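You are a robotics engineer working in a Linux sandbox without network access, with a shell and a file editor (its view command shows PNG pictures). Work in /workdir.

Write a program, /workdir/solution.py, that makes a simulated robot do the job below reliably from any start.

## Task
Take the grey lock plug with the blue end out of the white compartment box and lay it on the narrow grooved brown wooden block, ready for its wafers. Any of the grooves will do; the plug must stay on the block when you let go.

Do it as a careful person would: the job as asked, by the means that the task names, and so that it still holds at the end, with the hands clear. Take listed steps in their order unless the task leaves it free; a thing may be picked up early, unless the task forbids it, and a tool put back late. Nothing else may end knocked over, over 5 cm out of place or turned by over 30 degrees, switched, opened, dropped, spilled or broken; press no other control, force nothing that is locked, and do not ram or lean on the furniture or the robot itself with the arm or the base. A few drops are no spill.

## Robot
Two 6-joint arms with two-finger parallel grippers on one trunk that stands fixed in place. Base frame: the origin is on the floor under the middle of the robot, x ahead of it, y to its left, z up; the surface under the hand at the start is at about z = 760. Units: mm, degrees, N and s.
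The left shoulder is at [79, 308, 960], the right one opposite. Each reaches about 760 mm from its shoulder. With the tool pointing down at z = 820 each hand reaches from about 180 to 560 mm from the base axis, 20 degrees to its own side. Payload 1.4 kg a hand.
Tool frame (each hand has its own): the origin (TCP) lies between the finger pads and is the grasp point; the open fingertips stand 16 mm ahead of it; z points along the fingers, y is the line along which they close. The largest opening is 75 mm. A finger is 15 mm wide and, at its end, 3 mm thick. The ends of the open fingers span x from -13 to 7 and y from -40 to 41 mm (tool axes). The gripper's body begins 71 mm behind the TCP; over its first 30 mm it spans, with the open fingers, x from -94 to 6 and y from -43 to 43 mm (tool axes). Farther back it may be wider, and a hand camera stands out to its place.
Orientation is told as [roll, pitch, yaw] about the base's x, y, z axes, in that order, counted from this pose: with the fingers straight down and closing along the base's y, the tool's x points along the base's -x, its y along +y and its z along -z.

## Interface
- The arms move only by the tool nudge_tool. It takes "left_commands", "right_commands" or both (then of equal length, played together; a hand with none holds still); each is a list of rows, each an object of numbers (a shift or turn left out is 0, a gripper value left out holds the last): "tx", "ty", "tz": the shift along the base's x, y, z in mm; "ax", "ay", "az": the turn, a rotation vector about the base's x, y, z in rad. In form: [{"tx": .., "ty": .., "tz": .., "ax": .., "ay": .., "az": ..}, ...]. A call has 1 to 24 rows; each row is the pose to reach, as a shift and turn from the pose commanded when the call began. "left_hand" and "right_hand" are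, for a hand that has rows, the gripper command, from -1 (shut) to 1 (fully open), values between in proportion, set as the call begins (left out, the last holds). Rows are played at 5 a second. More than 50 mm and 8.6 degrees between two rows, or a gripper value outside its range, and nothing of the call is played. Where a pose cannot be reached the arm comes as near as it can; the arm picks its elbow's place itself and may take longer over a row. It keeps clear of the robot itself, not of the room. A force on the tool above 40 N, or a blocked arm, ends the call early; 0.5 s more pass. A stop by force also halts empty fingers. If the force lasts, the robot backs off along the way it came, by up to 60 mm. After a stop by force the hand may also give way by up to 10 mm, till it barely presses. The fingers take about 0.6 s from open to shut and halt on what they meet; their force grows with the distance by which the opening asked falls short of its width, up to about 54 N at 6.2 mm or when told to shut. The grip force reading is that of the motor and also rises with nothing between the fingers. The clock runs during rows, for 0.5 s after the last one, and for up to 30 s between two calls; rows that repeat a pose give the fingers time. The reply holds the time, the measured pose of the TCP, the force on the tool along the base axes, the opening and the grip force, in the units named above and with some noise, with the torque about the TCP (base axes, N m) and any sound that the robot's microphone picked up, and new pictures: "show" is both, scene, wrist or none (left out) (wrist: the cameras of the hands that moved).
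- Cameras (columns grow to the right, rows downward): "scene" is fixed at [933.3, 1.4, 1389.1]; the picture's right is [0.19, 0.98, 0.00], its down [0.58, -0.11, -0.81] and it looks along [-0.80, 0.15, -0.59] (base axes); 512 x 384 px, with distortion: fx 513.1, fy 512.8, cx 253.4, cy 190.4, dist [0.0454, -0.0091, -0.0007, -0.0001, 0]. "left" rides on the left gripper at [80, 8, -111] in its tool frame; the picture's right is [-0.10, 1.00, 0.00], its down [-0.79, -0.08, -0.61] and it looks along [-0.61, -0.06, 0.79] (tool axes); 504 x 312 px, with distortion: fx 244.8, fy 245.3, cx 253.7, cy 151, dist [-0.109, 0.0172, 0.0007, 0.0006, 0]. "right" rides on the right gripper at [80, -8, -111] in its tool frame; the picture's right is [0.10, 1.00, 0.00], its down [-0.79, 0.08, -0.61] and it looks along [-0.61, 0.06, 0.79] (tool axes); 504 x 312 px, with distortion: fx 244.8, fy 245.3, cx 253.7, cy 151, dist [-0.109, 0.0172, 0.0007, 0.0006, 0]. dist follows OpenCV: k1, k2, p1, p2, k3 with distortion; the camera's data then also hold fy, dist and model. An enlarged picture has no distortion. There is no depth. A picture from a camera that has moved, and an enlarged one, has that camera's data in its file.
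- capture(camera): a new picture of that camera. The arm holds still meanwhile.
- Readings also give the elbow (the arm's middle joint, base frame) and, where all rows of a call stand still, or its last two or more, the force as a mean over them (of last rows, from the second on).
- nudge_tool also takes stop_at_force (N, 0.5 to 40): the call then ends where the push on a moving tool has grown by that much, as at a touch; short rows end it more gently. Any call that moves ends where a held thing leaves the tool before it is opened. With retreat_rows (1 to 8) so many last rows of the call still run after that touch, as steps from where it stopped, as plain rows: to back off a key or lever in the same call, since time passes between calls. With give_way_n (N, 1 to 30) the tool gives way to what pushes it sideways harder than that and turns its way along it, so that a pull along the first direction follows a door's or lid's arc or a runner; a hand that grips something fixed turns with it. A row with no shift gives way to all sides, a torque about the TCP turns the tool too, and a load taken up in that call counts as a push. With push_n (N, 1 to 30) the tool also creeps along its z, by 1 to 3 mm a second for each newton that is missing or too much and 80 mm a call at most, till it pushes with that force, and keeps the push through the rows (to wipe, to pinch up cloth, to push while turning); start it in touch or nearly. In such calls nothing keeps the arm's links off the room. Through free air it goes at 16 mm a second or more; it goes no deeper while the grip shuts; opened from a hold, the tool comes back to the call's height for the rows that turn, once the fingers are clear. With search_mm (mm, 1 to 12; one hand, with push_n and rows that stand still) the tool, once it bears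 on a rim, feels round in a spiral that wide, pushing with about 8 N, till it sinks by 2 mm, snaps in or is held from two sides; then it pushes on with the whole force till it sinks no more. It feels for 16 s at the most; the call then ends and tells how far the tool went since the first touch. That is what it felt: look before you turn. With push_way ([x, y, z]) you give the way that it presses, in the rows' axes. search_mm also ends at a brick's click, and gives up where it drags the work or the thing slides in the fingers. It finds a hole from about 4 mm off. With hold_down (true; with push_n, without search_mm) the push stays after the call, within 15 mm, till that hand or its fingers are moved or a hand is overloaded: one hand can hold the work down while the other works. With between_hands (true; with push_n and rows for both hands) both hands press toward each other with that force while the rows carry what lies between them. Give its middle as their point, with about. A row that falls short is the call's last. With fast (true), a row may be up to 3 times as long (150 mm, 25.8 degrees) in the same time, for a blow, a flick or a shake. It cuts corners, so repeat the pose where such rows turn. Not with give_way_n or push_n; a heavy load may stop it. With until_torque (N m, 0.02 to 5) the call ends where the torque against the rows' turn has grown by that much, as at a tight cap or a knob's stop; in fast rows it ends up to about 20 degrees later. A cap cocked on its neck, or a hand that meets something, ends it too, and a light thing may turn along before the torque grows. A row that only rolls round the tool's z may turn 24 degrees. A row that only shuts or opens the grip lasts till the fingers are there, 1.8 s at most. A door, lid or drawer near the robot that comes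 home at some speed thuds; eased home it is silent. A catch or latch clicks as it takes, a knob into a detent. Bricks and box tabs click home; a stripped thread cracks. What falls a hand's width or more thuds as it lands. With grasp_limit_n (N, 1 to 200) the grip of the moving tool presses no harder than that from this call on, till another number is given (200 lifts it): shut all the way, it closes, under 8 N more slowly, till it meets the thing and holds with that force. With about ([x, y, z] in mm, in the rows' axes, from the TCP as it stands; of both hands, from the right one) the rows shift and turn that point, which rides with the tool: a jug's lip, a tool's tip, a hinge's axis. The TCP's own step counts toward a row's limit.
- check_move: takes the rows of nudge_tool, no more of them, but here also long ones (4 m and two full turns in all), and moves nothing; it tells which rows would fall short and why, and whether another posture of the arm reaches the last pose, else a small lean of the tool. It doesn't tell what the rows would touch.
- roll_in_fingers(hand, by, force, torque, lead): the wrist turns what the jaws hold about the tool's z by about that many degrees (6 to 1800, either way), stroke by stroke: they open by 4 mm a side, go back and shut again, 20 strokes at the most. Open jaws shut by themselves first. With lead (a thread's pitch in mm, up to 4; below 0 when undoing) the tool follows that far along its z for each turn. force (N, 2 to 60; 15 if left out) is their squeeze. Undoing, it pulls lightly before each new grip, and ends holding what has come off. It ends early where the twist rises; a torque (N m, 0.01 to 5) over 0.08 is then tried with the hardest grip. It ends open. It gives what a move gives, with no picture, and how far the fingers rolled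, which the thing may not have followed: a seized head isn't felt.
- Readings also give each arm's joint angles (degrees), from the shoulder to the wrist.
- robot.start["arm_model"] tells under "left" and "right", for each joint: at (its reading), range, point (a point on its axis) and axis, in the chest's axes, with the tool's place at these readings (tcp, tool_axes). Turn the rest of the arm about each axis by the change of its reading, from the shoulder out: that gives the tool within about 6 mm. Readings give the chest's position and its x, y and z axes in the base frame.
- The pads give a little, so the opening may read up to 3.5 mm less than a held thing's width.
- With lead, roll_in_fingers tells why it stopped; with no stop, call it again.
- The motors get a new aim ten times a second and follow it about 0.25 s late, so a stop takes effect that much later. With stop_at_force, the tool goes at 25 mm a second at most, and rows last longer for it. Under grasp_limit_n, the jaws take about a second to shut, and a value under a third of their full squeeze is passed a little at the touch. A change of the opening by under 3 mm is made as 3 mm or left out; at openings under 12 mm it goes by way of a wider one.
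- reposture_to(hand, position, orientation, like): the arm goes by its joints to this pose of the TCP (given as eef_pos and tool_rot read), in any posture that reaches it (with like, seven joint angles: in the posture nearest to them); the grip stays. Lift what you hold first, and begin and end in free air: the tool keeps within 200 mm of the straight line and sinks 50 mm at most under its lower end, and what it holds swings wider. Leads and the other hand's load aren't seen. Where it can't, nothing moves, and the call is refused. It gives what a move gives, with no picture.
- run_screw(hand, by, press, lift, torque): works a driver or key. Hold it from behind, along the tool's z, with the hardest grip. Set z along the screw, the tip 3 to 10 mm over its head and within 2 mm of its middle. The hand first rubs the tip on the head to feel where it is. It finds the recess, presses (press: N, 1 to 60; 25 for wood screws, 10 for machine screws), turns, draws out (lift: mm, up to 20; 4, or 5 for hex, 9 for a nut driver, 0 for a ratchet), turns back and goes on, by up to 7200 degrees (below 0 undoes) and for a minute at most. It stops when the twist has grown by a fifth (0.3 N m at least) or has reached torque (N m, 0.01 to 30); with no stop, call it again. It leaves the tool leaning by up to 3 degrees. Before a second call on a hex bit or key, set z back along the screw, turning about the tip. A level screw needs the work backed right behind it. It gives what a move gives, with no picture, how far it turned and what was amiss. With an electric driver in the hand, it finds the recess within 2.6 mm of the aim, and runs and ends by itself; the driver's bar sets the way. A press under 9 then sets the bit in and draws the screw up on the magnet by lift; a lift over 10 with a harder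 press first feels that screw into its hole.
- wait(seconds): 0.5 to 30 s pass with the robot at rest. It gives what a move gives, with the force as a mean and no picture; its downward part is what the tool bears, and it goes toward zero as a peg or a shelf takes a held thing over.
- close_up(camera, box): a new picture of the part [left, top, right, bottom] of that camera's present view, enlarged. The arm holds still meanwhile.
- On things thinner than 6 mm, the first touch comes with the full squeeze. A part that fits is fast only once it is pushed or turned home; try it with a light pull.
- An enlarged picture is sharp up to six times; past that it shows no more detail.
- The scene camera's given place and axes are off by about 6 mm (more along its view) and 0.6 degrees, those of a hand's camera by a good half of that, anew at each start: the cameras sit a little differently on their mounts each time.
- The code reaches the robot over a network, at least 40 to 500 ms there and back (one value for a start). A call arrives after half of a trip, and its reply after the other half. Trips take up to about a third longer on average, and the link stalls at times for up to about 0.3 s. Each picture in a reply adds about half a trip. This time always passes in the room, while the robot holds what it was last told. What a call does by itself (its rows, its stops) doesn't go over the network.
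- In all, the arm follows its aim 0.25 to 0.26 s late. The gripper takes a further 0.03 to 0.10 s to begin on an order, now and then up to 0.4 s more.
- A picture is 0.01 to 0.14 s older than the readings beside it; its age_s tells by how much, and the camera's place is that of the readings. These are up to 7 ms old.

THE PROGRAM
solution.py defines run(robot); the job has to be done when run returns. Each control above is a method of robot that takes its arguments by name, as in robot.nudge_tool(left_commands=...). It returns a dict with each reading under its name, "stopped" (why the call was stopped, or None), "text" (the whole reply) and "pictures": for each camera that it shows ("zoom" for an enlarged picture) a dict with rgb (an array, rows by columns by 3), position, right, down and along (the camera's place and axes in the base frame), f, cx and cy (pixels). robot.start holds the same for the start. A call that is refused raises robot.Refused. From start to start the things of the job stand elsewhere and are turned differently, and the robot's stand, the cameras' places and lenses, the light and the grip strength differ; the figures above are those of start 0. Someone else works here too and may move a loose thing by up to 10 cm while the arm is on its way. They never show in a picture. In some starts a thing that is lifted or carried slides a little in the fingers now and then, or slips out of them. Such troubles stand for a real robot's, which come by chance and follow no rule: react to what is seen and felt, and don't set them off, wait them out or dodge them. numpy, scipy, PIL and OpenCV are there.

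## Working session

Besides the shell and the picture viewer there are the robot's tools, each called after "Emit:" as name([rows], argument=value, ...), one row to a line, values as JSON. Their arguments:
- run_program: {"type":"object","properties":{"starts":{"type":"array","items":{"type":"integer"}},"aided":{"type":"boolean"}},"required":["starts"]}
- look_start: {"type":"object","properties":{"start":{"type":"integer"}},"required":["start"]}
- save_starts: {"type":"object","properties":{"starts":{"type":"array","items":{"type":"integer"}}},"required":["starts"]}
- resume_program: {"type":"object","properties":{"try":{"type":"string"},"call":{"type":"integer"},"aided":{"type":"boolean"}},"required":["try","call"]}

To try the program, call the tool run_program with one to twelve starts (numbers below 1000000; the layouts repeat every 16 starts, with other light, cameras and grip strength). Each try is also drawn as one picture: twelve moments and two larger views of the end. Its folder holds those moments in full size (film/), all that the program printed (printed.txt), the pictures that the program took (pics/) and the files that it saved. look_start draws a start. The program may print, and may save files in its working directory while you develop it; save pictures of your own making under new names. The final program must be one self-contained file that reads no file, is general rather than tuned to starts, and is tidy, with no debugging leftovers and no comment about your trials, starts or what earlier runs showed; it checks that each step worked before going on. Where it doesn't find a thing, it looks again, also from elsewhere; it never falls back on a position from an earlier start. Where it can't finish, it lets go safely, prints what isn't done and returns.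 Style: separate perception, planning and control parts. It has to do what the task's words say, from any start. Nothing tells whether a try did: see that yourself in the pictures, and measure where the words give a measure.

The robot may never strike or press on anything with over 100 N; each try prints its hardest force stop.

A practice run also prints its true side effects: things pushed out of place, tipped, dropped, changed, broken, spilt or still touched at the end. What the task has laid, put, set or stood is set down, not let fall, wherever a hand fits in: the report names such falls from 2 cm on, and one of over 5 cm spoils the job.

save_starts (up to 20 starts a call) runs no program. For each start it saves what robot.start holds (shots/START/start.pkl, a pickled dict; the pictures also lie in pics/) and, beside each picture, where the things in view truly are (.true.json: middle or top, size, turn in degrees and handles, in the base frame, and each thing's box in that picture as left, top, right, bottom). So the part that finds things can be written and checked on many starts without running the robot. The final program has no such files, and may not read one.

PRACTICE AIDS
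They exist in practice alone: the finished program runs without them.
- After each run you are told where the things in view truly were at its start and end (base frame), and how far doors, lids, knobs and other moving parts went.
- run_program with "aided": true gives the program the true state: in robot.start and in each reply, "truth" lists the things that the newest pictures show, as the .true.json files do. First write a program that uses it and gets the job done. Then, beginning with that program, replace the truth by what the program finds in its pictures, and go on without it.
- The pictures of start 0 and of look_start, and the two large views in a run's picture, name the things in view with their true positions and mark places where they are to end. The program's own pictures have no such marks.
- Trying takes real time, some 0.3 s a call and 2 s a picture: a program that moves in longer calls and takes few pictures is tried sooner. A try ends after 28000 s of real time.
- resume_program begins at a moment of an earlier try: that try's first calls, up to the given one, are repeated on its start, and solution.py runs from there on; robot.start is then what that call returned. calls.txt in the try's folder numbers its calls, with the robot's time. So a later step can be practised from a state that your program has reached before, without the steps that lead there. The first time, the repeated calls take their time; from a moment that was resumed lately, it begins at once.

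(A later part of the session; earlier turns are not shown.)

Emit:
run_program(starts=[200000,310001,420002,530003,640004,750005,860006,970007,180008,290009,300010,410011])

```text
start 200000: the program ran to its end; ended at 76 s after 57 calls; force stops 0; side effects: none; picture: runs/031_start200000/film.png
truly, at the start (base frame, mm): lock plug middle [380.0, -23.0, 770.0], turned -135.0 degrees; grooved block middle [288.0, -125.0, 769.0], turned 31.0 degrees; key ring middle [313.0, -274.0, 781.0], turned to 17.8 degrees (shut -150.0, open 150.0); second key middle [336.0, -276.0, 779.0], turned to 1.8 degrees (shut -150.0, open 150.0); key pair middle [279.0, -263.0, 785.0], turned 156.0 degrees; second key middle [322.0, -257.0, 769.0], turned to 24.1 degrees (shut -150.0, open 150.0); key pair middle [291.0, -197.0, 764.0], turned 131.0 degrees; key ring middle [307.0, -227.0, 764.0], turned to -39.6 degrees (shut -150.0, open 150.0); second key middle [314.0, -249.0, 763.0], turned to 32.5 degrees (shut -150.0, open 150.0); second key middle [354.0, -289.0, 775.0], turned to 39.9 degrees (shut -150.0, open 150.0); key ring middle [333.0, -278.0, 769.0], turned to -35.6 degrees (shut -150.0, open 150.0); high-window wafer middle [310.0, 25.0, 762.0], turned 0.0 degrees; second key middle [291.0, -300.0, 784.0], turned to 19.4 degrees (shut -150.0, open 150.0); high-window wafer middle [314.0, 18.0, 763.0], turned 16.0 degrees; high-window wafer middle [287.0, 25.0, 761.0], turned 22.0 degrees; high-window wafer middle [309.0, 11.0, 763.0], turned 0.0 degrees
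truly, at the end (base frame, mm): lock plug middle [290.0, -126.0, 778.0], turned -149.0 degrees; grooved block middle [289.0, -126.0, 769.0], turned 31.0 degrees; key pair middle [291.0, -197.0, 764.0], turned 131.0 degrees; key middle [198.0, -133.0, 763.0], turned 65.0 degrees; second key middle [252.0, -223.0, 769.0], turned to 51.1 degrees (shut -150.0, open 150.0); high-window wafer middle [290.0, -18.0, 763.0], turned 36.0 degrees; key pair middle [242.0, -218.0, 779.0], turned 83.0 degrees; high-window wafer middle [292.0, -15.0, 762.0], turned 71.0 degrees; key middle [262.0, -228.0, 763.0], turned -38.0 degrees; high-window wafer middle [311.0, -15.0, 762.0], turned 60.0 degrees; high-window wafer middle [300.0, -13.0, 762.0], turned 83.0 degrees; key ring middle [307.0, -227.0, 764.0], turned to -39.6 degrees (shut -150.0, open 150.0); high-window wafer middle [300.0, -7.0, 765.0], turned 43.0 degrees; key ring middle [231.0, -226.0, 769.0], turned to -28.9 degrees (shut -150.0, open 150.0); high-window wafer middle [316.0, -8.0, 763.0], turned -136.0 degrees; high-window wafer middle [294.0, -1.0, 763.0], turned -9.0 degrees
truly, parts that move: key ring turns from -150 (shut) to 150 (open) degrees: 17.8 at the start, 17.8 to 17.8 on the way, 17.8 at the end; second key turns from -150 (shut) to 150 (open) degrees: 1.8 at the start, 1.8 to 1.8 on the way, 1.8 at the end; second key turns from -150 (shut) to 150 (open) degrees: 24.1 at the start, 24.1 to 24.1 on the way, 24.1 at the end; key ring turns from -150 (shut) to 150 (open) degrees: -39.6 at the start, -39.6 to -39.6 on the way, -39.6 at the end; second key turns from -150 (shut) to 150 (open) degrees: 32.5 at the start, 32.5 to 32.5 on the way, 32.5 at the end; second key turns from -150 (shut)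 to 150 (open) degrees: 39.9 at the start, 39.9 to 39.9 on the way, 39.9 at the end; key ring turns from -150 (shut) to 150 (open) degrees: -35.6 at the start, -35.6 to -35.6 on the way, -35.6 at the end; second key turns from -150 (shut) to 150 (open) degrees: 19.4 at the start, 19.4 to 19.4 on the way, 19.4 at the end

start 310001: the program ran to its end; ended at 58 s after 54 calls; force stops 0; side effects: none; picture: runs/031_start310001/film.png
truly, at the start (base frame, mm): lock plug middle [450.0, 48.0, 770.0], turned -135.0 degrees; grooved block middle [380.0, -40.0, 769.0], turned 110.0 degrees; key pair middle [313.0, -147.0, 779.0], turned 83.0 degrees; key ring middle [301.0, -179.0, 774.0], turned to -40.8 degrees (shut -150.0, open 150.0); key ring middle [302.0, -155.0, 769.0], turned to -28.9 degrees (shut -150.0, open 150.0); key pair middle [267.0, -156.0, 769.0], turned -168.0 degrees; second key middle [323.0, -152.0, 769.0], turned to 51.1 degrees (shut -150.0, open 150.0); key pair middle [349.0, -192.0, 785.0], turned 157.0 degrees; second key middle [285.0, -196.0, 771.0], turned to 9.0 degrees (shut -150.0, open 150.0); key middle [333.0, -157.0, 763.0], turned -38.0 degrees; key middle [273.0, -165.0, 763.0], turned 166.0 degrees; second key middle [352.0, -248.0, 794.0], turned to 47.5 degrees (shut -150.0, open 150.0); second key middle [300.0, -218.0, 771.0], turned to 0.5 degrees (shut -150.0, open 150.0); key middle [318.0, -216.0, 767.0], turned -108.0 degrees; second key middle [334.0, -224.0, 775.0], turned to -29.4 degrees (shut -150.0, open 150.0); second key middle [362.0, -229.0, 784.0], turned to 19.4 degrees (shut -150.0, open 150.0)
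truly, at the end (base frame, mm): lock plug middle [378.0, -37.0, 778.0], turned -71.0 degrees; grooved block middle [380.0, -40.0, 769.0], turned 109.0 degrees; high-window wafer middle [361.0, 53.0, 763.0], turned 36.0 degrees; high-window wafer middle [382.0, 56.0, 762.0], turned 60.0 degrees; high-window wafer middle [363.0, 56.0, 762.0], turned 71.0 degrees; high-window wafer middle [371.0, 58.0, 762.0], turned 83.0 degrees; key pair middle [361.0, -126.0, 764.0], turned 131.0 degrees; high-window wafer middle [371.0, 64.0, 765.0], turned 43.0 degrees; high-window wafer middle [387.0, 63.0, 763.0], turned -136.0 degrees; high-window wafer middle [363.0, 62.0, 761.0], turned -4.0 degrees; high-window wafer middle [382.0, 66.0, 763.0], turned -161.0 degrees; high-window wafer middle [376.0, 65.0, 762.0], turned -107.0 degrees; high-window wafer middle [364.0, 69.0, 763.0], turned -9.0 degrees; high-window wafer middle [380.0, 72.0, 764.0], turned 103.0 degrees; high-window wafer middle [352.0, 69.0, 763.0], turned -29.0 degrees; high-window wafer middle [358.0, 69.0, 762.0], turned 4.0 degrees
truly, parts that move: key ring turns from -150 (shut) to 150 (open) degrees: -40.8 at the start, -40.8 to -40.8 on the way, -40.8 at the end; key ring turns from -150 (shut) to 150 (open) degrees: -28.9 at the start, -28.9 to -28.9 on the way, -28.9 at the end; second key turns from -150 (shut) to 150 (open) degrees: 51.1 at the start, 51.1 to 51.1 on the way, 51.1 at the end; second key turns from -150 (shut) to 150 (open) degrees: 9 at the start, 9 to 9 on the way, 9 at the end; second key turns from -150 (shut) to 150 (open) degrees: 47.5 at the start, 47.5 to 47.5 on the way, 47.5 at the end; second key turns from -150 (shut) to 150 (open) degrees: 0.5 at the start, 0.5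 to 0.5 on the way, 0.5 at the end; second key turns from -150 (shut) to 150 (open) degrees: -29.4 at the start, -29.4 to -29.4 on the way, -29.4 at the end; second key turns from -150 (shut) to 150 (open) degrees: 19.4 at the start, 19.4 to 19.4 on the way, 19.4 at the end

start 420002: the program ran to its end; ended at 65 s after 54 calls; force stops 0; side effects: none; picture: runs/031_start420002/film.png
truly, at the start (base frame, mm): lock plug middle [415.0, 12.0, 770.0], turned -135.0 degrees; grooved block middle [356.0, -123.0, 769.0], turned 52.0 degrees; second key middle [317.0, -283.0, 794.0], turned to 47.5 degrees (shut -150.0, open 150.0); key pair middle [314.0, -228.0, 785.0], turned 157.0 degrees; second key middle [327.0, -264.0, 784.0], turned to 19.4 degrees (shut -150.0, open 150.0); key ring middle [300.0, -297.0, 793.0], turned to -21.3 degrees (shut -150.0, open 150.0); key ring middle [341.0, -282.0, 788.0], turned to -6.8 degrees (shut -150.0, open 150.0); key pair middle [329.0, -286.0, 789.0], turned 24.0 degrees; key ring middle [348.0, -238.0, 781.0], turned to 17.8 degrees (shut -150.0, open 150.0); key pair middle [362.0, -311.0, 794.0], turned -53.0 degrees; key pair middle [349.0, -257.0, 777.0], turned 67.0 degrees; key ring middle [296.0, -302.0, 786.0], turned to 6.0 degrees (shut -150.0, open 150.0); second key middle [372.0, -240.0, 779.0], turned to 1.8 degrees (shut -150.0, open 150.0); second key middle [299.0, -259.0, 775.0], turned to -29.4 degrees (shut -150.0, open 150.0); key pair middle [269.0, -315.0, 790.0], turned -142.0 degrees; second key middle [330.0, -311.0, 787.0], turned to 37.5 degrees (shut -150.0, open 150.0)
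truly, at the end (base frame, mm): lock plug middle [357.0, -121.0, 778.0], turned -128.0 degrees; grooved block middle [356.0, -122.0, 769.0], turned 53.0 degrees; key pair middle [326.0, -161.0, 764.0], turned 131.0 degrees; key ring middle [342.0, -192.0, 764.0], turned to -39.6 degrees (shut -150.0, open 150.0); second key middle [288.0, -188.0, 769.0], turned to 51.1 degrees (shut -150.0, open 150.0); key pair middle [278.0, -183.0, 779.0], turned 83.0 degrees; key middle [297.0, -192.0, 763.0], turned -38.0 degrees; second key middle [349.0, -214.0, 763.0], turned to 32.5 degrees (shut -150.0, open 150.0); key pair middle [314.0, -228.0, 785.0], turned 157.0 degrees; second key middle [357.0, -222.0, 769.0], turned to 24.1 degrees (shut -150.0, open 150.0); key ring middle [348.0, -238.0, 781.0], turned to 17.8 degrees (shut -150.0, open 150.0); second key middle [372.0, -240.0, 779.0], turned to 1.8 degrees (shut -150.0, open 150.0); key ring middle [267.0, -190.0, 769.0], turned to -28.9 degrees (shut -150.0, open 150.0); key ring middle [368.0, -242.0, 769.0], turned to -35.6 degrees (shut -150.0, open 150.0); key ring middle [266.0, -214.0, 774.0], turned to -40.8 degrees (shut -150.0, open 150.0); key pair middle [231.0, -192.0, 769.0], turned -168.0 degrees
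truly, parts that move: second key turns from -150 (shut) to 150 (open) degrees: 47.5 at the start, 47.5 to 47.5 on the way, 47.5 at the end; second key turns from -150 (shut) to 150 (open) degrees: 19.4 at the start, 19.4 to 19.4 on the way, 19.4 at the end; key ring turns from -150 (shut) to 150 (open) degrees: -21.3 at the start, -21.3 to -21.3 on the way, -21.3 at the end; key ring turns from -150 (shut) to 150 (open) degrees: -6.8 at the start, -6.8 to -6.8 on the way, -6.8 at the end; key ring turns from -150 (shut) to 150 (open) degrees: 17.8 at the start, 17.8 to 17.8 on the way, 17.8 at the end; key ring turns from -150 (shut) to 150 (open) degrees: 6 at the start, 6 to 6 on the way, 6 at the end; second key turns from -150 (shut) to 150 (open) degrees: 1.8 at the start, 1.8 to 1.8 on the way, 1.8 at the end; second key turns from -150 (shut) to 150 (open) degrees: -29.4 at the start, -29.4 to -29.4 on the way, -29.4 at the end

start 530003: the program ran to its end; ended at 61 s after 56 calls; force stops 0; side effects: none; picture: runs/031_start530003/film.png
truly, at the start (base frame, mm): lock plug middle [415.0, 12.0, 770.0], turned -135.0 degrees; grooved block middle [326.0, -76.0, 769.0], turned 26.0 degrees; key pair middle [278.0, -183.0, 779.0], turned 83.0 degrees; key pair middle [314.0, -228.0, 785.0], turned 157.0 degrees; second key middle [288.0, -188.0, 769.0], turned to 51.1 degrees (shut -150.0, open 150.0); key ring middle [266.0, -214.0, 774.0], turned to -40.8 degrees (shut -150.0, open 150.0); key ring middle [267.0, -190.0, 769.0], turned to -28.9 degrees (shut -150.0, open 150.0); key pair middle [231.0, -192.0, 769.0], turned -168.0 degrees; key ring middle [348.0, -238.0, 781.0], turned to 17.8 degrees (shut -150.0, open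 150.0); second key middle [317.0, -283.0, 794.0], turned to 47.5 degrees (shut -150.0, open 150.0); key middle [297.0, -192.0, 763.0], turned -38.0 degrees; second key middle [327.0, -264.0, 784.0], turned to 19.4 degrees (shut -150.0, open 150.0); key pair middle [326.0, -161.0, 764.0], turned 131.0 degrees; second key middle [249.0, -231.0, 771.0], turned to 9.0 degrees (shut -150.0, open 150.0); second key middle [299.0, -259.0, 775.0], turned to -29.4 degrees (shut -150.0, open 150.0); key middle [238.0, -201.0, 763.0], turned 166.0 degrees
truly, at the end (base frame, mm): lock plug middle [327.0, -76.0, 778.0], turned 26.0 degrees; grooved block middle [327.0, -76.0, 769.0], turned 26.0 degrees; key pair middle [326.0, -161.0, 764.0], turned 131.0 degrees; high-window wafer middle [325.0, 17.0, 763.0], turned 36.0 degrees; high-window wafer middle [346.0, 20.0, 762.0], turned 60.0 degrees; high-window wafer middle [336.0, 23.0, 762.0], turned 83.0 degrees; high-window wafer middle [336.0, 29.0, 765.0], turned 43.0 degrees; key middle [234.0, -98.0, 763.0], turned 65.0 degrees; high-window wafer middle [352.0, 27.0, 763.0], turned -136.0 degrees; second key middle [288.0, -188.0, 769.0], turned to 51.1 degrees (shut -150.0, open 150.0); high-window wafer middle [317.0, 33.0, 763.0], turned -29.0 degrees; key pair middle [278.0, -183.0, 779.0], turned 83.0 degrees; high-window wafer middle [345.0, 37.0, 764.0], turned 103.0 degrees; key middle [297.0, -192.0, 763.0], turned -38.0 degrees; high-window wafer middle [320.0, 39.0, 763.0], turned -85.0 degrees; high-window wafer middle [340.0, 42.0, 763.0], turned -98.0 degrees
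truly, parts that move: second key turns from -150 (shut) to 150 (open) degrees: 51.1 at the start, 51.1 to 51.1 on the way, 51.1 at the end; key ring turns from -150 (shut) to 150 (open) degrees: -40.8 at the start, -40.8 to -40.8 on the way, -40.8 at the end; key ring turns from -150 (shut) to 150 (open) degrees: -28.9 at the start, -28.9 to -28.9 on the way, -28.9 at the end; key ring turns from -150 (shut) to 150 (open) degrees: 17.8 at the start, 17.8 to 17.8 on the way, 17.8 at the end; second key turns from -150 (shut) to 150 (open) degrees: 47.5 at the start, 47.5 to 47.5 on the way, 47.5 at the end; second key turns from -150 (shut) to 150 (open) degrees: 19.4 at the start, 19.4 to 19.4 on the way, 19.4 at the end; second key turns from -150 (shut) to 150 (open) degrees: 9 at the start, 9 to 9 on the way, 9 at the end; second key turns from -150 (shut) to 150 (open) degrees: -29.4 at the start, -29.4 to -29.4 on the way, -29.4 at the end

start 640004: the program ran to its end; ended at 54 s after 53 calls; force stops 0; side effects: none; picture: runs/031_start640004/film.png
truly, at the start (base frame, mm): lock plug middle [415.0, 12.0, 770.0], turned -135.0 degrees; grooved block middle [275.0, -52.0, 769.0], turned 29.0 degrees; high-window wafer middle [322.0, 61.0, 761.0], turned 22.0 degrees; high-window wafer middle [346.0, 60.0, 762.0], turned 0.0 degrees; high-window wafer middle [320.0, 52.0, 761.0], turned -142.0 degrees; high-window wafer middle [350.0, 53.0, 763.0], turned 16.0 degrees; high-window wafer middle [331.0, 47.0, 761.0], turned 180.0 degrees; high-window wafer middle [312.0, 42.0, 761.0], turned -141.0 degrees; high-window wafer middle [320.0, 39.0, 763.0], turned -85.0 degrees; high-window wafer middle [345.0, 46.0, 763.0],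 turned 0.0 degrees; high-window wafer middle [331.0, 39.0, 763.0], turned 20.0 degrees; high-window wafer middle [317.0, 33.0, 763.0], turned -29.0 degrees; high-window wafer middle [345.0, 37.0, 764.0], turned 103.0 degrees; high-window wafer middle [336.0, 29.0, 765.0], turned 43.0 degrees; high-window wafer middle [352.0, 27.0, 763.0], turned -136.0 degrees; high-window wafer middle [325.0, 17.0, 763.0], turned 36.0 degrees
truly, at the end (base frame, mm): lock plug middle [274.0, -51.0, 778.0], turned 28.0 degrees; grooved block middle [275.0, -51.0, 769.0], turned 28.0 degrees; key middle [234.0, -98.0, 763.0], turned 65.0 degrees; high-window wafer middle [325.0, 17.0, 763.0], turned 36.0 degrees; high-window wafer middle [327.0, 21.0, 762.0], turned 71.0 degrees; high-window wafer middle [317.0, 33.0, 763.0], turned -29.0 degrees; high-window wafer middle [336.0, 22.0, 762.0], turned 83.0 degrees; high-window wafer middle [328.0, 27.0, 761.0], turned -4.0 degrees; high-window wafer middle [336.0, 29.0, 765.0], turned 43.0 degrees; high-window wafer middle [322.0, 34.0, 762.0], turned 4.0 degrees; high-window wafer middle [329.0, 34.0, 763.0], turned -9.0 degrees; high-window wafer middle [346.0, 20.0, 762.0], turned 60.0 degrees; high-window wafer middle [320.0, 39.0, 763.0], turned -85.0 degrees; high-window wafer middle [312.0, 42.0, 761.0], turned -141.0 degrees; high-window wafer middle [341.0, 29.0, 762.0], turned -107.0 degrees; high-window wafer middle [331.0, 39.0, 763.0], turned 20.0 degrees
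truly, parts that move: key ring turns from -150 (shut) to 150 (open) degrees: -40.8 at the start, -40.8 to -40.8 on the way, -40.8 at the end; second key turns from -150 (shut) to 150 (open) degrees: 51.1 at the start, 51.1 to 51.1 on the way, 51.1 at the end; key ring turns from -150 (shut) to 150 (open) degrees: -28.9 at the start, -28.9 to -28.9 on the way, -28.9 at the end; second key turns from -150 (shut) to 150 (open) degrees: 47.5 at the start, 47.5 to 47.5 on the way, 47.5 at the end; key ring turns from -150 (shut) to 150 (open) degrees: 17.8 at the start, 17.8 to 17.8 on the way, 17.8 at the end; second key turns from -150 (shut) to 150 (open) degrees: 19.4 at the start, 19.4 to 19.4 on the way, 19.4 at the end; second key turns from -150 (shut) to 150 (open) degrees: 9 at the start, 9 to 9 on the way, 9 at the end; key ring turns from -150 (shut) to 150 (open) degrees: -21.3 at the start, -21.3 to -21.3 on the way, -21.3 at the end

start 750005: the program ran to its end; ended at 61 s after 55 calls; force stops 0; side effects: none; picture: runs/031_start750005/film.png
truly, at the start (base frame, mm): lock plug middle [415.0, 12.0, 770.0], turned -135.0 degrees; grooved block middle [267.0, -54.0, 769.0], turned 47.0 degrees; key pair middle [278.0, -183.0, 779.0], turned 83.0 degrees; second key middle [288.0, -188.0, 769.0], turned to 51.1 degrees (shut -150.0, open 150.0); key pair middle [314.0, -228.0, 785.0], turned 157.0 degrees; key pair middle [326.0, -161.0, 764.0], turned 131.0 degrees; key ring middle [267.0, -190.0, 769.0], turned to -28.9 degrees (shut -150.0, open 150.0); key middle [297.0, -192.0, 763.0], turned -38.0 degrees; key ring middle [266.0, -214.0, 774.0], turned to -40.8 degrees (shut -150.0, open 150.0); key pair middle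 [231.0, -192.0, 769.0], turned -168.0 degrees; key ring middle [342.0, -192.0, 764.0], turned to -39.6 degrees (shut -150.0, open 150.0); key ring middle [348.0, -238.0, 781.0], turned to 17.8 degrees (shut -150.0, open 150.0); key middle [234.0, -98.0, 763.0], turned 65.0 degrees; second key middle [357.0, -222.0, 769.0], turned to 24.1 degrees (shut -150.0, open 150.0); second key middle [349.0, -214.0, 763.0], turned to 32.5 degrees (shut -150.0, open 150.0); second key middle [327.0, -264.0, 784.0], turned to 19.4 degrees (shut -150.0, open 150.0)
truly, at the end (base frame, mm): lock plug middle [268.0, -52.0, 778.0], turned -134.0 degrees; grooved block middle [267.0, -54.0, 769.0], turned 47.0 degrees; key middle [234.0, -98.0, 763.0], turned 65.0 degrees; high-window wafer middle [325.0, 17.0, 763.0], turned 36.0 degrees; high-window wafer middle [327.0, 21.0, 762.0], turned 71.0 degrees; high-window wafer middle [317.0, 33.0, 763.0], turned -29.0 degrees; high-window wafer middle [336.0, 23.0, 762.0], turned 83.0 degrees; high-window wafer middle [328.0, 27.0, 761.0], turned -4.0 degrees; high-window wafer middle [322.0, 34.0, 762.0], turned 4.0 degrees; high-window wafer middle [336.0, 29.0, 765.0], turned 43.0 degrees; high-window wafer middle [329.0, 34.0, 763.0], turned -9.0 degrees; high-window wafer middle [320.0, 39.0, 763.0], turned -85.0 degrees; high-window wafer middle [312.0, 42.0, 761.0], turned -141.0 degrees; high-window wafer middle [346.0, 20.0, 762.0], turned 60.0 degrees; high-window wafer middle [331.0, 39.0, 763.0], turned 20.0 degrees; high-window wafer middle [341.0, 29.0, 762.0], turned -107.0 degrees
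truly, parts that move: second key turns from -150 (shut) to 150 (open) degrees: 51.1 at the start, 51.1 to 51.1 on the way, 51.1 at the end; key ring turns from -150 (shut) to 150 (open) degrees: -28.9 at the start, -28.9 to -28.9 on the way, -28.9 at the end; key ring turns from -150 (shut) to 150 (open) degrees: -40.8 at the start, -40.8 to -40.8 on the way, -40.8 at the end; key ring turns from -150 (shut) to 150 (open) degrees: -39.6 at the start, -39.6 to -39.6 on the way, -39.6 at the end; key ring turns from -150 (shut) to 150 (open) degrees: 17.8 at the start, 17.8 to 17.8 on the way, 17.8 at the end; second key turns from -150 (shut) to 150 (open) degrees: 24.1 at the start, 24.1 to 24.1 on the way, 24.1 at the end; second key turns from -150 (shut) to 150 (open) degrees: 32.5 at the start, 32.5 to 32.5 on the way, 32.5 at the end; second key turns from -150 (shut) to 150 (open) degrees: 19.4 at the start, 19.4 to 19.4 on the way, 19.4 at the end

start 860006: the program ran to its end; ended at 67 s after 56 calls; force stops 0; side effects: none; picture: runs/031_start860006/film.png
truly, at the start (base frame, mm): lock plug middle [450.0, -23.0, 770.0], turned -135.0 degrees; grooved block middle [326.0, -87.0, 769.0], turned -95.0 degrees; key pair middle [313.0, -218.0, 779.0], turned 83.0 degrees; key pair middle [349.0, -263.0, 785.0], turned 157.0 degrees; key ring middle [301.0, -250.0, 774.0], turned to -40.8 degrees (shut -150.0, open 150.0); second key middle [323.0, -223.0, 769.0], turned to 51.1 degrees (shut -150.0, open 150.0); second key middle [352.0, -319.0, 794.0], turned to 47.5 degrees (shut -150.0, open 150.0); key ring middle [302.0, -226.0, 769.0], turned to -28.9 degrees (shut -150.0, open 150.0); key pair middle [267.0, -227.0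, 769.0], turned -168.0 degrees; second key middle [362.0, -300.0, 784.0], turned to 19.4 degrees (shut -150.0, open 150.0); second key middle [285.0, -267.0, 771.0], turned to 9.0 degrees (shut -150.0, open 150.0); key ring middle [384.0, -274.0, 781.0], turned to 17.8 degrees (shut -150.0, open 150.0); key ring middle [336.0, -332.0, 793.0], turned to -21.3 degrees (shut -150.0, open 150.0); second key middle [334.0, -295.0, 775.0], turned to -29.4 degrees (shut -150.0, open 150.0); key middle [333.0, -228.0, 763.0], turned -38.0 degrees; key middle [318.0, -286.0, 767.0], turned -108.0 degrees
truly, at the end (base frame, mm): lock plug middle [326.0, -85.0, 778.0], turned -95.0 degrees; grooved block middle [326.0, -87.0, 769.0], turned -95.0 degrees; high-window wafer middle [361.0, -18.0, 763.0], turned 36.0 degrees; high-window wafer middle [363.0, -15.0, 762.0], turned 71.0 degrees; key middle [269.0, -133.0, 763.0], turned 65.0 degrees; high-window wafer middle [371.0, -13.0, 762.0], turned 83.0 degrees; high-window wafer middle [352.0, -2.0, 763.0], turned -29.0 degrees; high-window wafer middle [371.0, -7.0, 765.0], turned 43.0 degrees; high-window wafer middle [363.0, -9.0, 761.0], turned -4.0 degrees; high-window wafer middle [382.0, -15.0, 762.0], turned 60.0 degrees; high-window wafer middle [364.0, -1.0, 763.0], turned -9.0 degrees; high-window wafer middle [358.0, -1.0, 762.0], turned 4.0 degrees; high-window wafer middle [356.0, 4.0, 763.0], turned -85.0 degrees; high-window wafer middle [376.0, -6.0, 762.0], turned -107.0 degrees; high-window wafer middle [347.0, 7.0, 761.0], turned -141.0 degrees; high-window wafer middle [366.0, 4.0, 763.0], turned 20.0 degrees
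truly, parts that move: key ring turns from -150 (shut) to 150 (open) degrees: -40.8 at the start, -40.8 to -40.8 on the way, -40.8 at the end; second key turns from -150 (shut) to 150 (open) degrees: 51.1 at the start, 51.1 to 51.1 on the way, 51.1 at the end; second key turns from -150 (shut) to 150 (open) degrees: 47.5 at the start, 47.5 to 47.5 on the way, 47.5 at the end; key ring turns from -150 (shut) to 150 (open) degrees: -28.9 at the start, -28.9 to -28.9 on the way, -28.9 at the end; second key turns from -150 (shut) to 150 (open) degrees: 19.4 at the start, 19.4 to 19.4 on the way, 19.4 at the end; second key turns from -150 (shut) to 150 (open) degrees: 9 at the start, 9 to 9 on the way, 9 at the end; key ring turns from -150 (shut) to 150 (open) degrees: 17.8 at the start, 17.8 to 17.8 on the way, 17.8 at the end; key ring turns from -150 (shut) to 150 (open) degrees: -21.3 at the start, -21.3 to -21.3 on the way, -21.3 at the end

start 970007: the program ran to its end; ended at 47 s after 53 calls; force stops 0; side effects: none; picture: runs/031_start970007/film.png
truly, at the start (base frame, mm): lock plug middle [415.0, 12.0, 770.0], turned -135.0 degrees; grooved block middle [313.0, -42.0, 769.0], turned -125.0 degrees; high-window wafer middle [322.0, 61.0, 761.0], turned 22.0 degrees; high-window wafer middle [346.0, 60.0, 762.0], turned 0.0 degrees; high-window wafer middle [320.0, 52.0, 761.0], turned -142.0 degrees; high-window wafer middle [350.0, 53.0, 763.0], turned 16.0 degrees; high-window wafer middle [345.0, 46.0, 763.0], turned 0.0 degrees; high-window wafer middle [320.0, 39.0, 763.0], turned -85.0 degrees; high-window wafer middle [331.0, 47.0, 761.0], turned 180.0 degrees; high-window wafer middle [331.0, 39.0, 763.0], turned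 20.0 degrees; high-window wafer middle [312.0, 42.0, 761.0], turned -141.0 degrees; high-window wafer middle [345.0, 37.0, 764.0], turned 103.0 degrees; high-window wafer middle [329.0, 34.0, 763.0], turned -9.0 degrees; high-window wafer middle [317.0, 33.0, 763.0], turned -29.0 degrees; high-window wafer middle [336.0, 29.0, 765.0], turned 43.0 degrees; high-window wafer middle [353.0, 38.0, 761.0], turned 136.0 degrees
truly, at the end (base frame, mm): lock plug middle [315.0, -42.0, 778.0], turned -126.0 degrees; grooved block middle [314.0, -43.0, 769.0], turned -125.0 degrees; high-window wafer middle [325.0, 17.0, 763.0], turned 36.0 degrees; high-window wafer middle [327.0, 21.0, 762.0], turned 71.0 degrees; high-window wafer middle [336.0, 23.0, 762.0], turned 83.0 degrees; high-window wafer middle [336.0, 29.0, 765.0], turned 43.0 degrees; high-window wafer middle [346.0, 20.0, 762.0], turned 60.0 degrees; high-window wafer middle [328.0, 27.0, 761.0], turned -4.0 degrees; high-window wafer middle [317.0, 33.0, 763.0], turned -29.0 degrees; high-window wafer middle [329.0, 34.0, 763.0], turned -9.0 degrees; high-window wafer middle [341.0, 29.0, 762.0], turned -107.0 degrees; high-window wafer middle [322.0, 34.0, 762.0], turned 4.0 degrees; high-window wafer middle [352.0, 27.0, 763.0], turned -136.0 degrees; high-window wafer middle [347.0, 30.0, 763.0], turned -161.0 degrees; high-window wafer middle [320.0, 39.0, 763.0], turned -85.0 degrees; high-window wafer middle [331.0, 39.0, 763.0], turned 20.0 degrees
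truly, parts that move: second key turns from -150 (shut) to 150 (open) degrees: 51.1 at the start, 51.1 to 51.1 on the way, 51.1 at the end; key ring turns from -150 (shut) to 150 (open) degrees: -40.8 at the start, -40.8 to -40.8 on the way, -40.8 at the end; key ring turns from -150 (shut) to 150 (open) degrees: -28.9 at the start, -28.9 to -28.9 on the way, -28.9 at the end; second key turns from -150 (shut) to 150 (open) degrees: 47.5 at the start, 47.5 to 47.5 on the way, 47.5 at the end; key ring turns from -150 (shut) to 150 (open) degrees: 17.8 at the start, 17.8 to 17.8 on the way, 17.8 at the end; second key turns from -150 (shut) to 150 (open) degrees: 19.4 at the start, 19.4 to 19.4 on the way, 19.4 at the end; second key turns from -150 (shut) to 150 (open) degrees: 9 at the start, 9 to 9 on the way, 9 at the end; second key turns from -150 (shut) to 150 (open) degrees: -29.4 at the start, -29.4 to -29.4 on the way, -29.4 at the end

start 180008: the program ran to its end; ended at 54 s after 56 calls; force stops 0; side effects: none; picture: runs/031_start180008/film.png
truly, at the start (base frame, mm): lock plug middle [450.0, 48.0, 770.0], turned -135.0 degrees; grooved block middle [412.0, -97.0, 769.0], turned -154.0 degrees; key pair middle [313.0, -147.0, 779.0], turned 83.0 degrees; key ring middle [301.0, -179.0, 774.0], turned to -40.8 degrees (shut -150.0, open 150.0); key ring middle [302.0, -155.0, 769.0], turned to -28.9 degrees (shut -150.0, open 150.0); second key middle [323.0, -152.0, 769.0], turned to 51.1 degrees (shut -150.0, open 150.0); key pair middle [267.0, -156.0, 769.0], turned -168.0 degrees; key pair middle [349.0, -192.0, 785.0], turned 157.0 degrees; key middle [333.0, -157.0, 763.0], turned -38.0 degrees; second key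 middle [285.0, -196.0, 771.0], turned to 9.0 degrees (shut -150.0, open 150.0); key middle [273.0, -165.0, 763.0], turned 166.0 degrees; second key middle [352.0, -248.0, 794.0], turned to 47.5 degrees (shut -150.0, open 150.0); key middle [318.0, -216.0, 767.0], turned -108.0 degrees; second key middle [300.0, -218.0, 771.0], turned to 0.5 degrees (shut -150.0, open 150.0); high-window wafer middle [358.0, 96.0, 761.0], turned 22.0 degrees; second key middle [334.0, -224.0, 775.0], turned to -29.4 degrees (shut -150.0, open 150.0)
truly, at the end (base frame, mm): lock plug middle [414.0, -96.0, 778.0], turned -155.0 degrees; grooved block middle [413.0, -97.0, 769.0], turned -154.0 degrees; key pair middle [361.0, -126.0, 764.0], turned 131.0 degrees; key ring middle [378.0, -156.0, 764.0], turned to -39.6 degrees (shut -150.0, open 150.0); second key middle [393.0, -187.0, 769.0], turned to 24.1 degrees (shut -150.0, open 150.0); second key middle [384.0, -178.0, 763.0], turned to 32.5 degrees (shut -150.0, open 150.0); second key middle [407.0, -205.0, 779.0], turned to 1.8 degrees (shut -150.0, open 150.0); key ring middle [384.0, -203.0, 781.0], turned to 17.8 degrees (shut -150.0, open 150.0); key pair middle [349.0, -192.0, 785.0], turned 157.0 degrees; second key middle [323.0, -152.0, 769.0], turned to 51.1 degrees (shut -150.0, open 150.0); key pair middle [313.0, -147.0, 779.0], turned 83.0 degrees; key middle [333.0, -157.0, 763.0], turned -38.0 degrees; second key middle [425.0, -218.0, 775.0], turned to 39.9 degrees (shut -150.0, open 150.0); second key middle [440.0, -210.0, 763.0], turned to -2.8 degrees (shut -150.0, open 150.0); key ring middle [302.0, -155.0, 769.0], turned to -28.9 degrees (shut -150.0, open 150.0); second key middle [362.0, -229.0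, 784.0], turned to 19.4 degrees (shut -150.0, open 150.0)
truly, parts that move: key ring turns from -150 (shut) to 150 (open) degrees: -40.8 at the start, -40.8 to -40.8 on the way, -40.8 at the end; key ring turns from -150 (shut) to 150 (open) degrees: -28.9 at the start, -28.9 to -28.9 on the way, -28.9 at the end; second key turns from -150 (shut) to 150 (open) degrees: 51.1 at the start, 51.1 to 51.1 on the way, 51.1 at the end; second key turns from -150 (shut) to 150 (open) degrees: 9 at the start, 9 to 9 on the way, 9 at the end; second key turns from -150 (shut) to 150 (open) degrees: 47.5 at the start, 47.5 to 47.5 on the way, 47.5 at the end; second key turns from -150 (shut) to 150 (open) degrees: 0.5 at the start, 0.5 to 0.5 on the way, 0.5 at the end; second key turns from -150 (shut) to 150 (open) degrees: -29.4 at the start, -29.4 to -29.4 on the way, -29.4 at the end; key ring turns from -150 (shut) to 150 (open) degrees: 17.8 at the start, 17.8 to 17.8 on the way, 17.8 at the end

start 290009: the program ran to its end; ended at 60 s after 55 calls; force stops 0; side effects: none; picture: runs/031_start290009/film.png
truly, at the start (base frame, mm): lock plug middle [415.0, 12.0, 770.0], turned -135.0 degrees; grooved block middle [310.0, -53.0, 769.0], turned -52.0 degrees; key pair middle [314.0, -228.0, 785.0], turned 156.0 degrees; key ring middle [348.0, -239.0, 781.0], turned to 17.8 degrees (shut -150.0, open 150.0); second key middle [317.0, -283.0, 794.0], turned to 47.5 degrees (shut -150.0, open 150.0); second key middle [327.0, -265.0, 784.0], turned to 19.4 degrees (shut -150.0, open 150.0); second key middle [372.0, -241.0, 779.0], turned to 1.8 degrees (shut -150.0, open 150.0); key ring middle [341.0, -282.0, 788.0], turned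 to -6.8 degrees (shut -150.0, open 150.0); key pair middle [349.0, -257.0, 777.0], turned 67.0 degrees; second key middle [357.0, -222.0, 769.0], turned to 24.1 degrees (shut -150.0, open 150.0); key pair middle [278.0, -183.0, 779.0], turned 83.0 degrees; key pair middle [329.0, -286.0, 789.0], turned 24.0 degrees; key ring middle [300.0, -297.0, 793.0], turned to -21.3 degrees (shut -150.0, open 150.0); key pair middle [362.0, -311.0, 794.0], turned -53.0 degrees; second key middle [299.0, -259.0, 775.0], turned to -29.4 degrees (shut -150.0, open 150.0); key ring middle [342.0, -192.0, 764.0], turned to -39.6 degrees (shut -150.0, open 150.0)
truly, at the end (base frame, mm): lock plug middle [311.0, -53.0, 778.0], turned -52.0 degrees; grooved block middle [311.0, -53.0, 769.0], turned -51.0 degrees; high-window wafer middle [325.0, 17.0, 763.0], turned 36.0 degrees; high-window wafer middle [336.0, 22.0, 762.0], turned 83.0 degrees; high-window wafer middle [346.0, 20.0, 762.0], turned 60.0 degrees; high-window wafer middle [336.0, 29.0, 765.0], turned 43.0 degrees; high-window wafer middle [328.0, 27.0, 761.0], turned -4.0 degrees; high-window wafer middle [317.0, 33.0, 763.0], turned -29.0 degrees; high-window wafer middle [329.0, 34.0, 763.0], turned -9.0 degrees; high-window wafer middle [341.0, 29.0, 762.0], turned -107.0 degrees; high-window wafer middle [322.0, 34.0, 762.0], turned 4.0 degrees; high-window wafer middle [352.0, 27.0, 763.0], turned -136.0 degrees; high-window wafer middle [347.0, 30.0, 763.0], turned -161.0 degrees; high-window wafer middle [320.0, 39.0, 763.0], turned -85.0 degrees; high-window wafer middle [331.0, 39.0, 763.0], turned 20.0 degrees; high-window wafer middle [345.0, 37.0, 764.0], turned 103.0 degrees
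truly, parts that move: key ring turns from -150 (shut) to 150 (open) degrees: 17.8 at the start, 17.8 to 17.8 on the way, 17.8 at the end; second key turns from -150 (shut) to 150 (open) degrees: 47.5 at the start, 47.5 to 47.5 on the way, 47.5 at the end; second key turns from -150 (shut) to 150 (open) degrees: 19.4 at the start, 19.4 to 19.4 on the way, 19.4 at the end; second key turns from -150 (shut) to 150 (open) degrees: 1.8 at the start, 1.8 to 1.8 on the way, 1.8 at the end; key ring turns from -150 (shut) to 150 (open) degrees: -6.8 at the start, -6.8 to -6.8 on the way, -6.8 at the end; second key turns from -150 (shut) to 150 (open) degrees: 24.1 at the start, 24.1 to 24.1 on the way, 24.1 at the end; key ring turns from -150 (shut) to 150 (open) degrees: -21.3 at the start, -21.3 to -21.3 on the way, -21.3 at the end; second key turns from -150 (shut) to 150 (open) degrees: -29.4 at the start, -29.4 to -29.4 on the way, -29.4 at the end

start 300010: the program ran to its end; ended at 58 s after 53 calls; force stops 0; side effects: none; picture: runs/031_start300010/film.png
truly, at the start (base frame, mm): lock plug middle [450.0, 48.0, 770.0], turned -135.0 degrees; grooved block middle [383.0, -53.0, 769.0], turned 176.0 degrees; key pair middle [313.0, -147.0, 779.0], turned 83.0 degrees; second key middle [323.0, -153.0, 769.0], turned to 51.1 degrees (shut -150.0, open 150.0); key ring middle [302.0, -155.0, 769.0], turned to -28.9 degrees (shut -150.0, open 150.0); key pair middle [266.0, -156.0, 769.0], turned -168.0 degrees; high-window wafer middle [358.0, 96.0, 761.0], turned 22.0 degrees; key ring middle [301.0, -179.0, 774.0], turned to -40.8 degrees (shut -150.0, open 150.0); high-window wafer middle [347.0, 78.0, 761.0], turned -141.0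 degrees; key middle [333.0, -157.0, 763.0], turned -38.0 degrees; high-window wafer middle [356.0, 75.0, 763.0], turned -85.0 degrees; high-window wafer middle [356.0, 87.0, 761.0], turned -142.0 degrees; high-window wafer middle [352.0, 69.0, 763.0], turned -29.0 degrees; key middle [269.0, -63.0, 763.0], turned 65.0 degrees; high-window wafer middle [366.0, 74.0, 763.0], turned 20.0 degrees; high-window wafer middle [366.0, 82.0, 761.0], turned 180.0 degrees
truly, at the end (base frame, mm): lock plug middle [383.0, -53.0, 778.0], turned -4.0 degrees; grooved block middle [383.0, -53.0, 769.0], turned 176.0 degrees; key pair middle [361.0, -126.0, 764.0], turned 131.0 degrees; key ring middle [378.0, -157.0, 764.0], turned to -39.6 degrees (shut -150.0, open 150.0); second key middle [323.0, -153.0, 769.0], turned to 51.1 degrees (shut -150.0, open 150.0); high-window wafer middle [361.0, 52.0, 763.0], turned 36.0 degrees; high-window wafer middle [382.0, 56.0, 762.0], turned 60.0 degrees; key pair middle [313.0, -147.0, 779.0], turned 83.0 degrees; key middle [333.0, -157.0, 763.0], turned -38.0 degrees; high-window wafer middle [371.0, 58.0, 762.0], turned 83.0 degrees; high-window wafer middle [363.0, 56.0, 762.0], turned 71.0 degrees; high-window wafer middle [371.0, 64.0, 765.0], turned 43.0 degrees; high-window wafer middle [387.0, 63.0, 763.0], turned -136.0 degrees; high-window wafer middle [382.0, 65.0, 763.0], turned -161.0 degrees; high-window wafer middle [376.0, 65.0, 762.0], turned -107.0 degrees; high-window wafer middle [363.0, 62.0, 761.0], turned -4.0 degrees
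truly, parts that move: second key turns from -150 (shut) to 150 (open) degrees: 51.1 at the start, 51.1 to 51.1 on the way, 51.1 at the end; key ring turns from -150 (shut) to 150 (open) degrees: -28.9 at the start, -28.9 to -28.9 on the way, -28.9 at the end; key ring turns from -150 (shut) to 150 (open) degrees: -40.8 at the start, -40.8 to -40.8 on the way, -40.8 at the end; second key turns from -150 (shut) to 150 (open) degrees: 51.1 at the start, 51.1 to 51.1 on the way, 51.1 at the end; key ring turns from -150 (shut) to 150 (open) degrees: -39.6 at the start, -39.6 to -39.6 on the way, -39.6 at the end; second key turns from -150 (shut) to 150 (open) degrees: 9 at the start, 9 to 9 on the way, 9 at the end; key ring turns from -150 (shut) to 150 (open) degrees: 17.8 at the start, 17.8 to 17.8 on the way, 17.8 at the end; key ring turns from -150 (shut) to 150 (open) degrees: -39.6 at the start, -39.6 to -39.6 on the way, -39.6 at the end

start 410011: the program ran to its end; ended at 63 s after 49 calls; force stops 0; side effects: none; picture: runs/031_start410011/film.png
truly, at the start (base frame, mm): lock plug middle [380.0, -23.0, 770.0], turned -135.0 degrees; grooved block middle [338.0, -189.0, 769.0], turned 59.0 degrees; key pair middle [279.0, -263.0, 785.0], turned 157.0 degrees; key ring middle [313.0, -274.0, 781.0], turned to 17.8 degrees (shut -150.0, open 150.0); second key middle [282.0, -319.0, 794.0], turned to 47.5 degrees (shut -150.0, open 150.0); second key middle [336.0, -276.0, 779.0], turned to 1.8 degrees (shut -150.0, open 150.0); second key middle [291.0, -300.0, 784.0], turned to 19.4 degrees (shut -150.0, open 150.0); key ring middle [306.0, -317.0, 788.0], turned to -6.8 degrees (shut -150.0, open 150.0); key pair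 middle [313.0, -292.0, 777.0], turned 67.0 degrees; second key middle [322.0, -257.0, 769.0], turned to 24.1 degrees (shut -150.0, open 150.0); key pair middle [327.0, -347.0, 794.0], turned -53.0 degrees; key pair middle [293.0, -321.0, 789.0], turned 24.0 degrees; key ring middle [265.0, -332.0, 793.0], turned to -21.3 degrees (shut -150.0, open 150.0); key pair middle [242.0, -218.0, 779.0], turned 83.0 degrees; second key middle [354.0, -289.0, 775.0], turned to 39.9 degrees (shut -150.0, open 150.0); second key middle [314.0, -249.0, 763.0], turned to 32.5 degrees (shut -150.0, open 150.0)
truly, at the end (base frame, mm): lock plug middle [338.0, -189.0, 778.0], turned -121.0 degrees; grooved block middle [338.0, -189.0, 769.0], turned 59.0 degrees; key pair middle [291.0, -197.0, 764.0], turned 131.0 degrees; key ring middle [307.0, -227.0, 764.0], turned to -39.6 degrees (shut -150.0, open 150.0); second key middle [322.0, -257.0, 769.0], turned to 24.1 degrees (shut -150.0, open 150.0); key ring middle [313.0, -274.0, 781.0], turned to 17.8 degrees (shut -150.0, open 150.0); key pair middle [279.0, -263.0, 785.0], turned 157.0 degrees; second key middle [336.0, -276.0, 779.0], turned to 1.8 degrees (shut -150.0, open 150.0); second key middle [314.0, -249.0, 763.0], turned to 32.5 degrees (shut -150.0, open 150.0); second key middle [252.0, -223.0, 769.0], turned to 51.1 degrees (shut -150.0, open 150.0); key ring middle [333.0, -278.0, 769.0], turned to -35.6 degrees (shut -150.0, open 150.0); key pair middle [242.0, -218.0, 779.0], turned 83.0 degrees; second key middle [354.0, -289.0, 775.0], turned to 39.9 degrees (shut -150.0, open 150.0); key middle [262.0, -228.0, 763.0], turned -38.0 degrees; second key middle [291.0, -300.0, 784.0], turned to 19.4 degrees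 (shut -150.0, open 150.0); second key middle [369.0, -281.0, 763.0], turned to -2.8 degrees (shut -150.0, open 150.0)
truly, parts that move: key ring turns from -150 (shut) to 150 (open) degrees: 17.8 at the start, 17.8 to 17.8 on the way, 17.8 at the end; second key turns from -150 (shut) to 150 (open) degrees: 47.5 at the start, 47.5 to 47.5 on the way, 47.5 at the end; second key turns from -150 (shut) to 150 (open) degrees: 1.8 at the start, 1.8 to 1.8 on the way, 1.8 at the end; second key turns from -150 (shut) to 150 (open) degrees: 19.4 at the start, 19.4 to 19.4 on the way, 19.4 at the end; key ring turns from -150 (shut) to 150 (open) degrees: -6.8 at the start, -6.8 to -6.8 on the way, -6.8 at the end; second key turns from -150 (shut) to 150 (open) degrees: 24.1 at the start, 24.1 to 24.1 on the way, 24.1 at the end; key ring turns from -150 (shut) to 150 (open) degrees: -21.3 at the start, -21.3 to -21.3 on the way, -21.3 at the end; second key turns from -150 (shut) to 150 (open) degrees: 39.9 at the start, 39.9 to 39.9 on the way, 39.9 at the end
```

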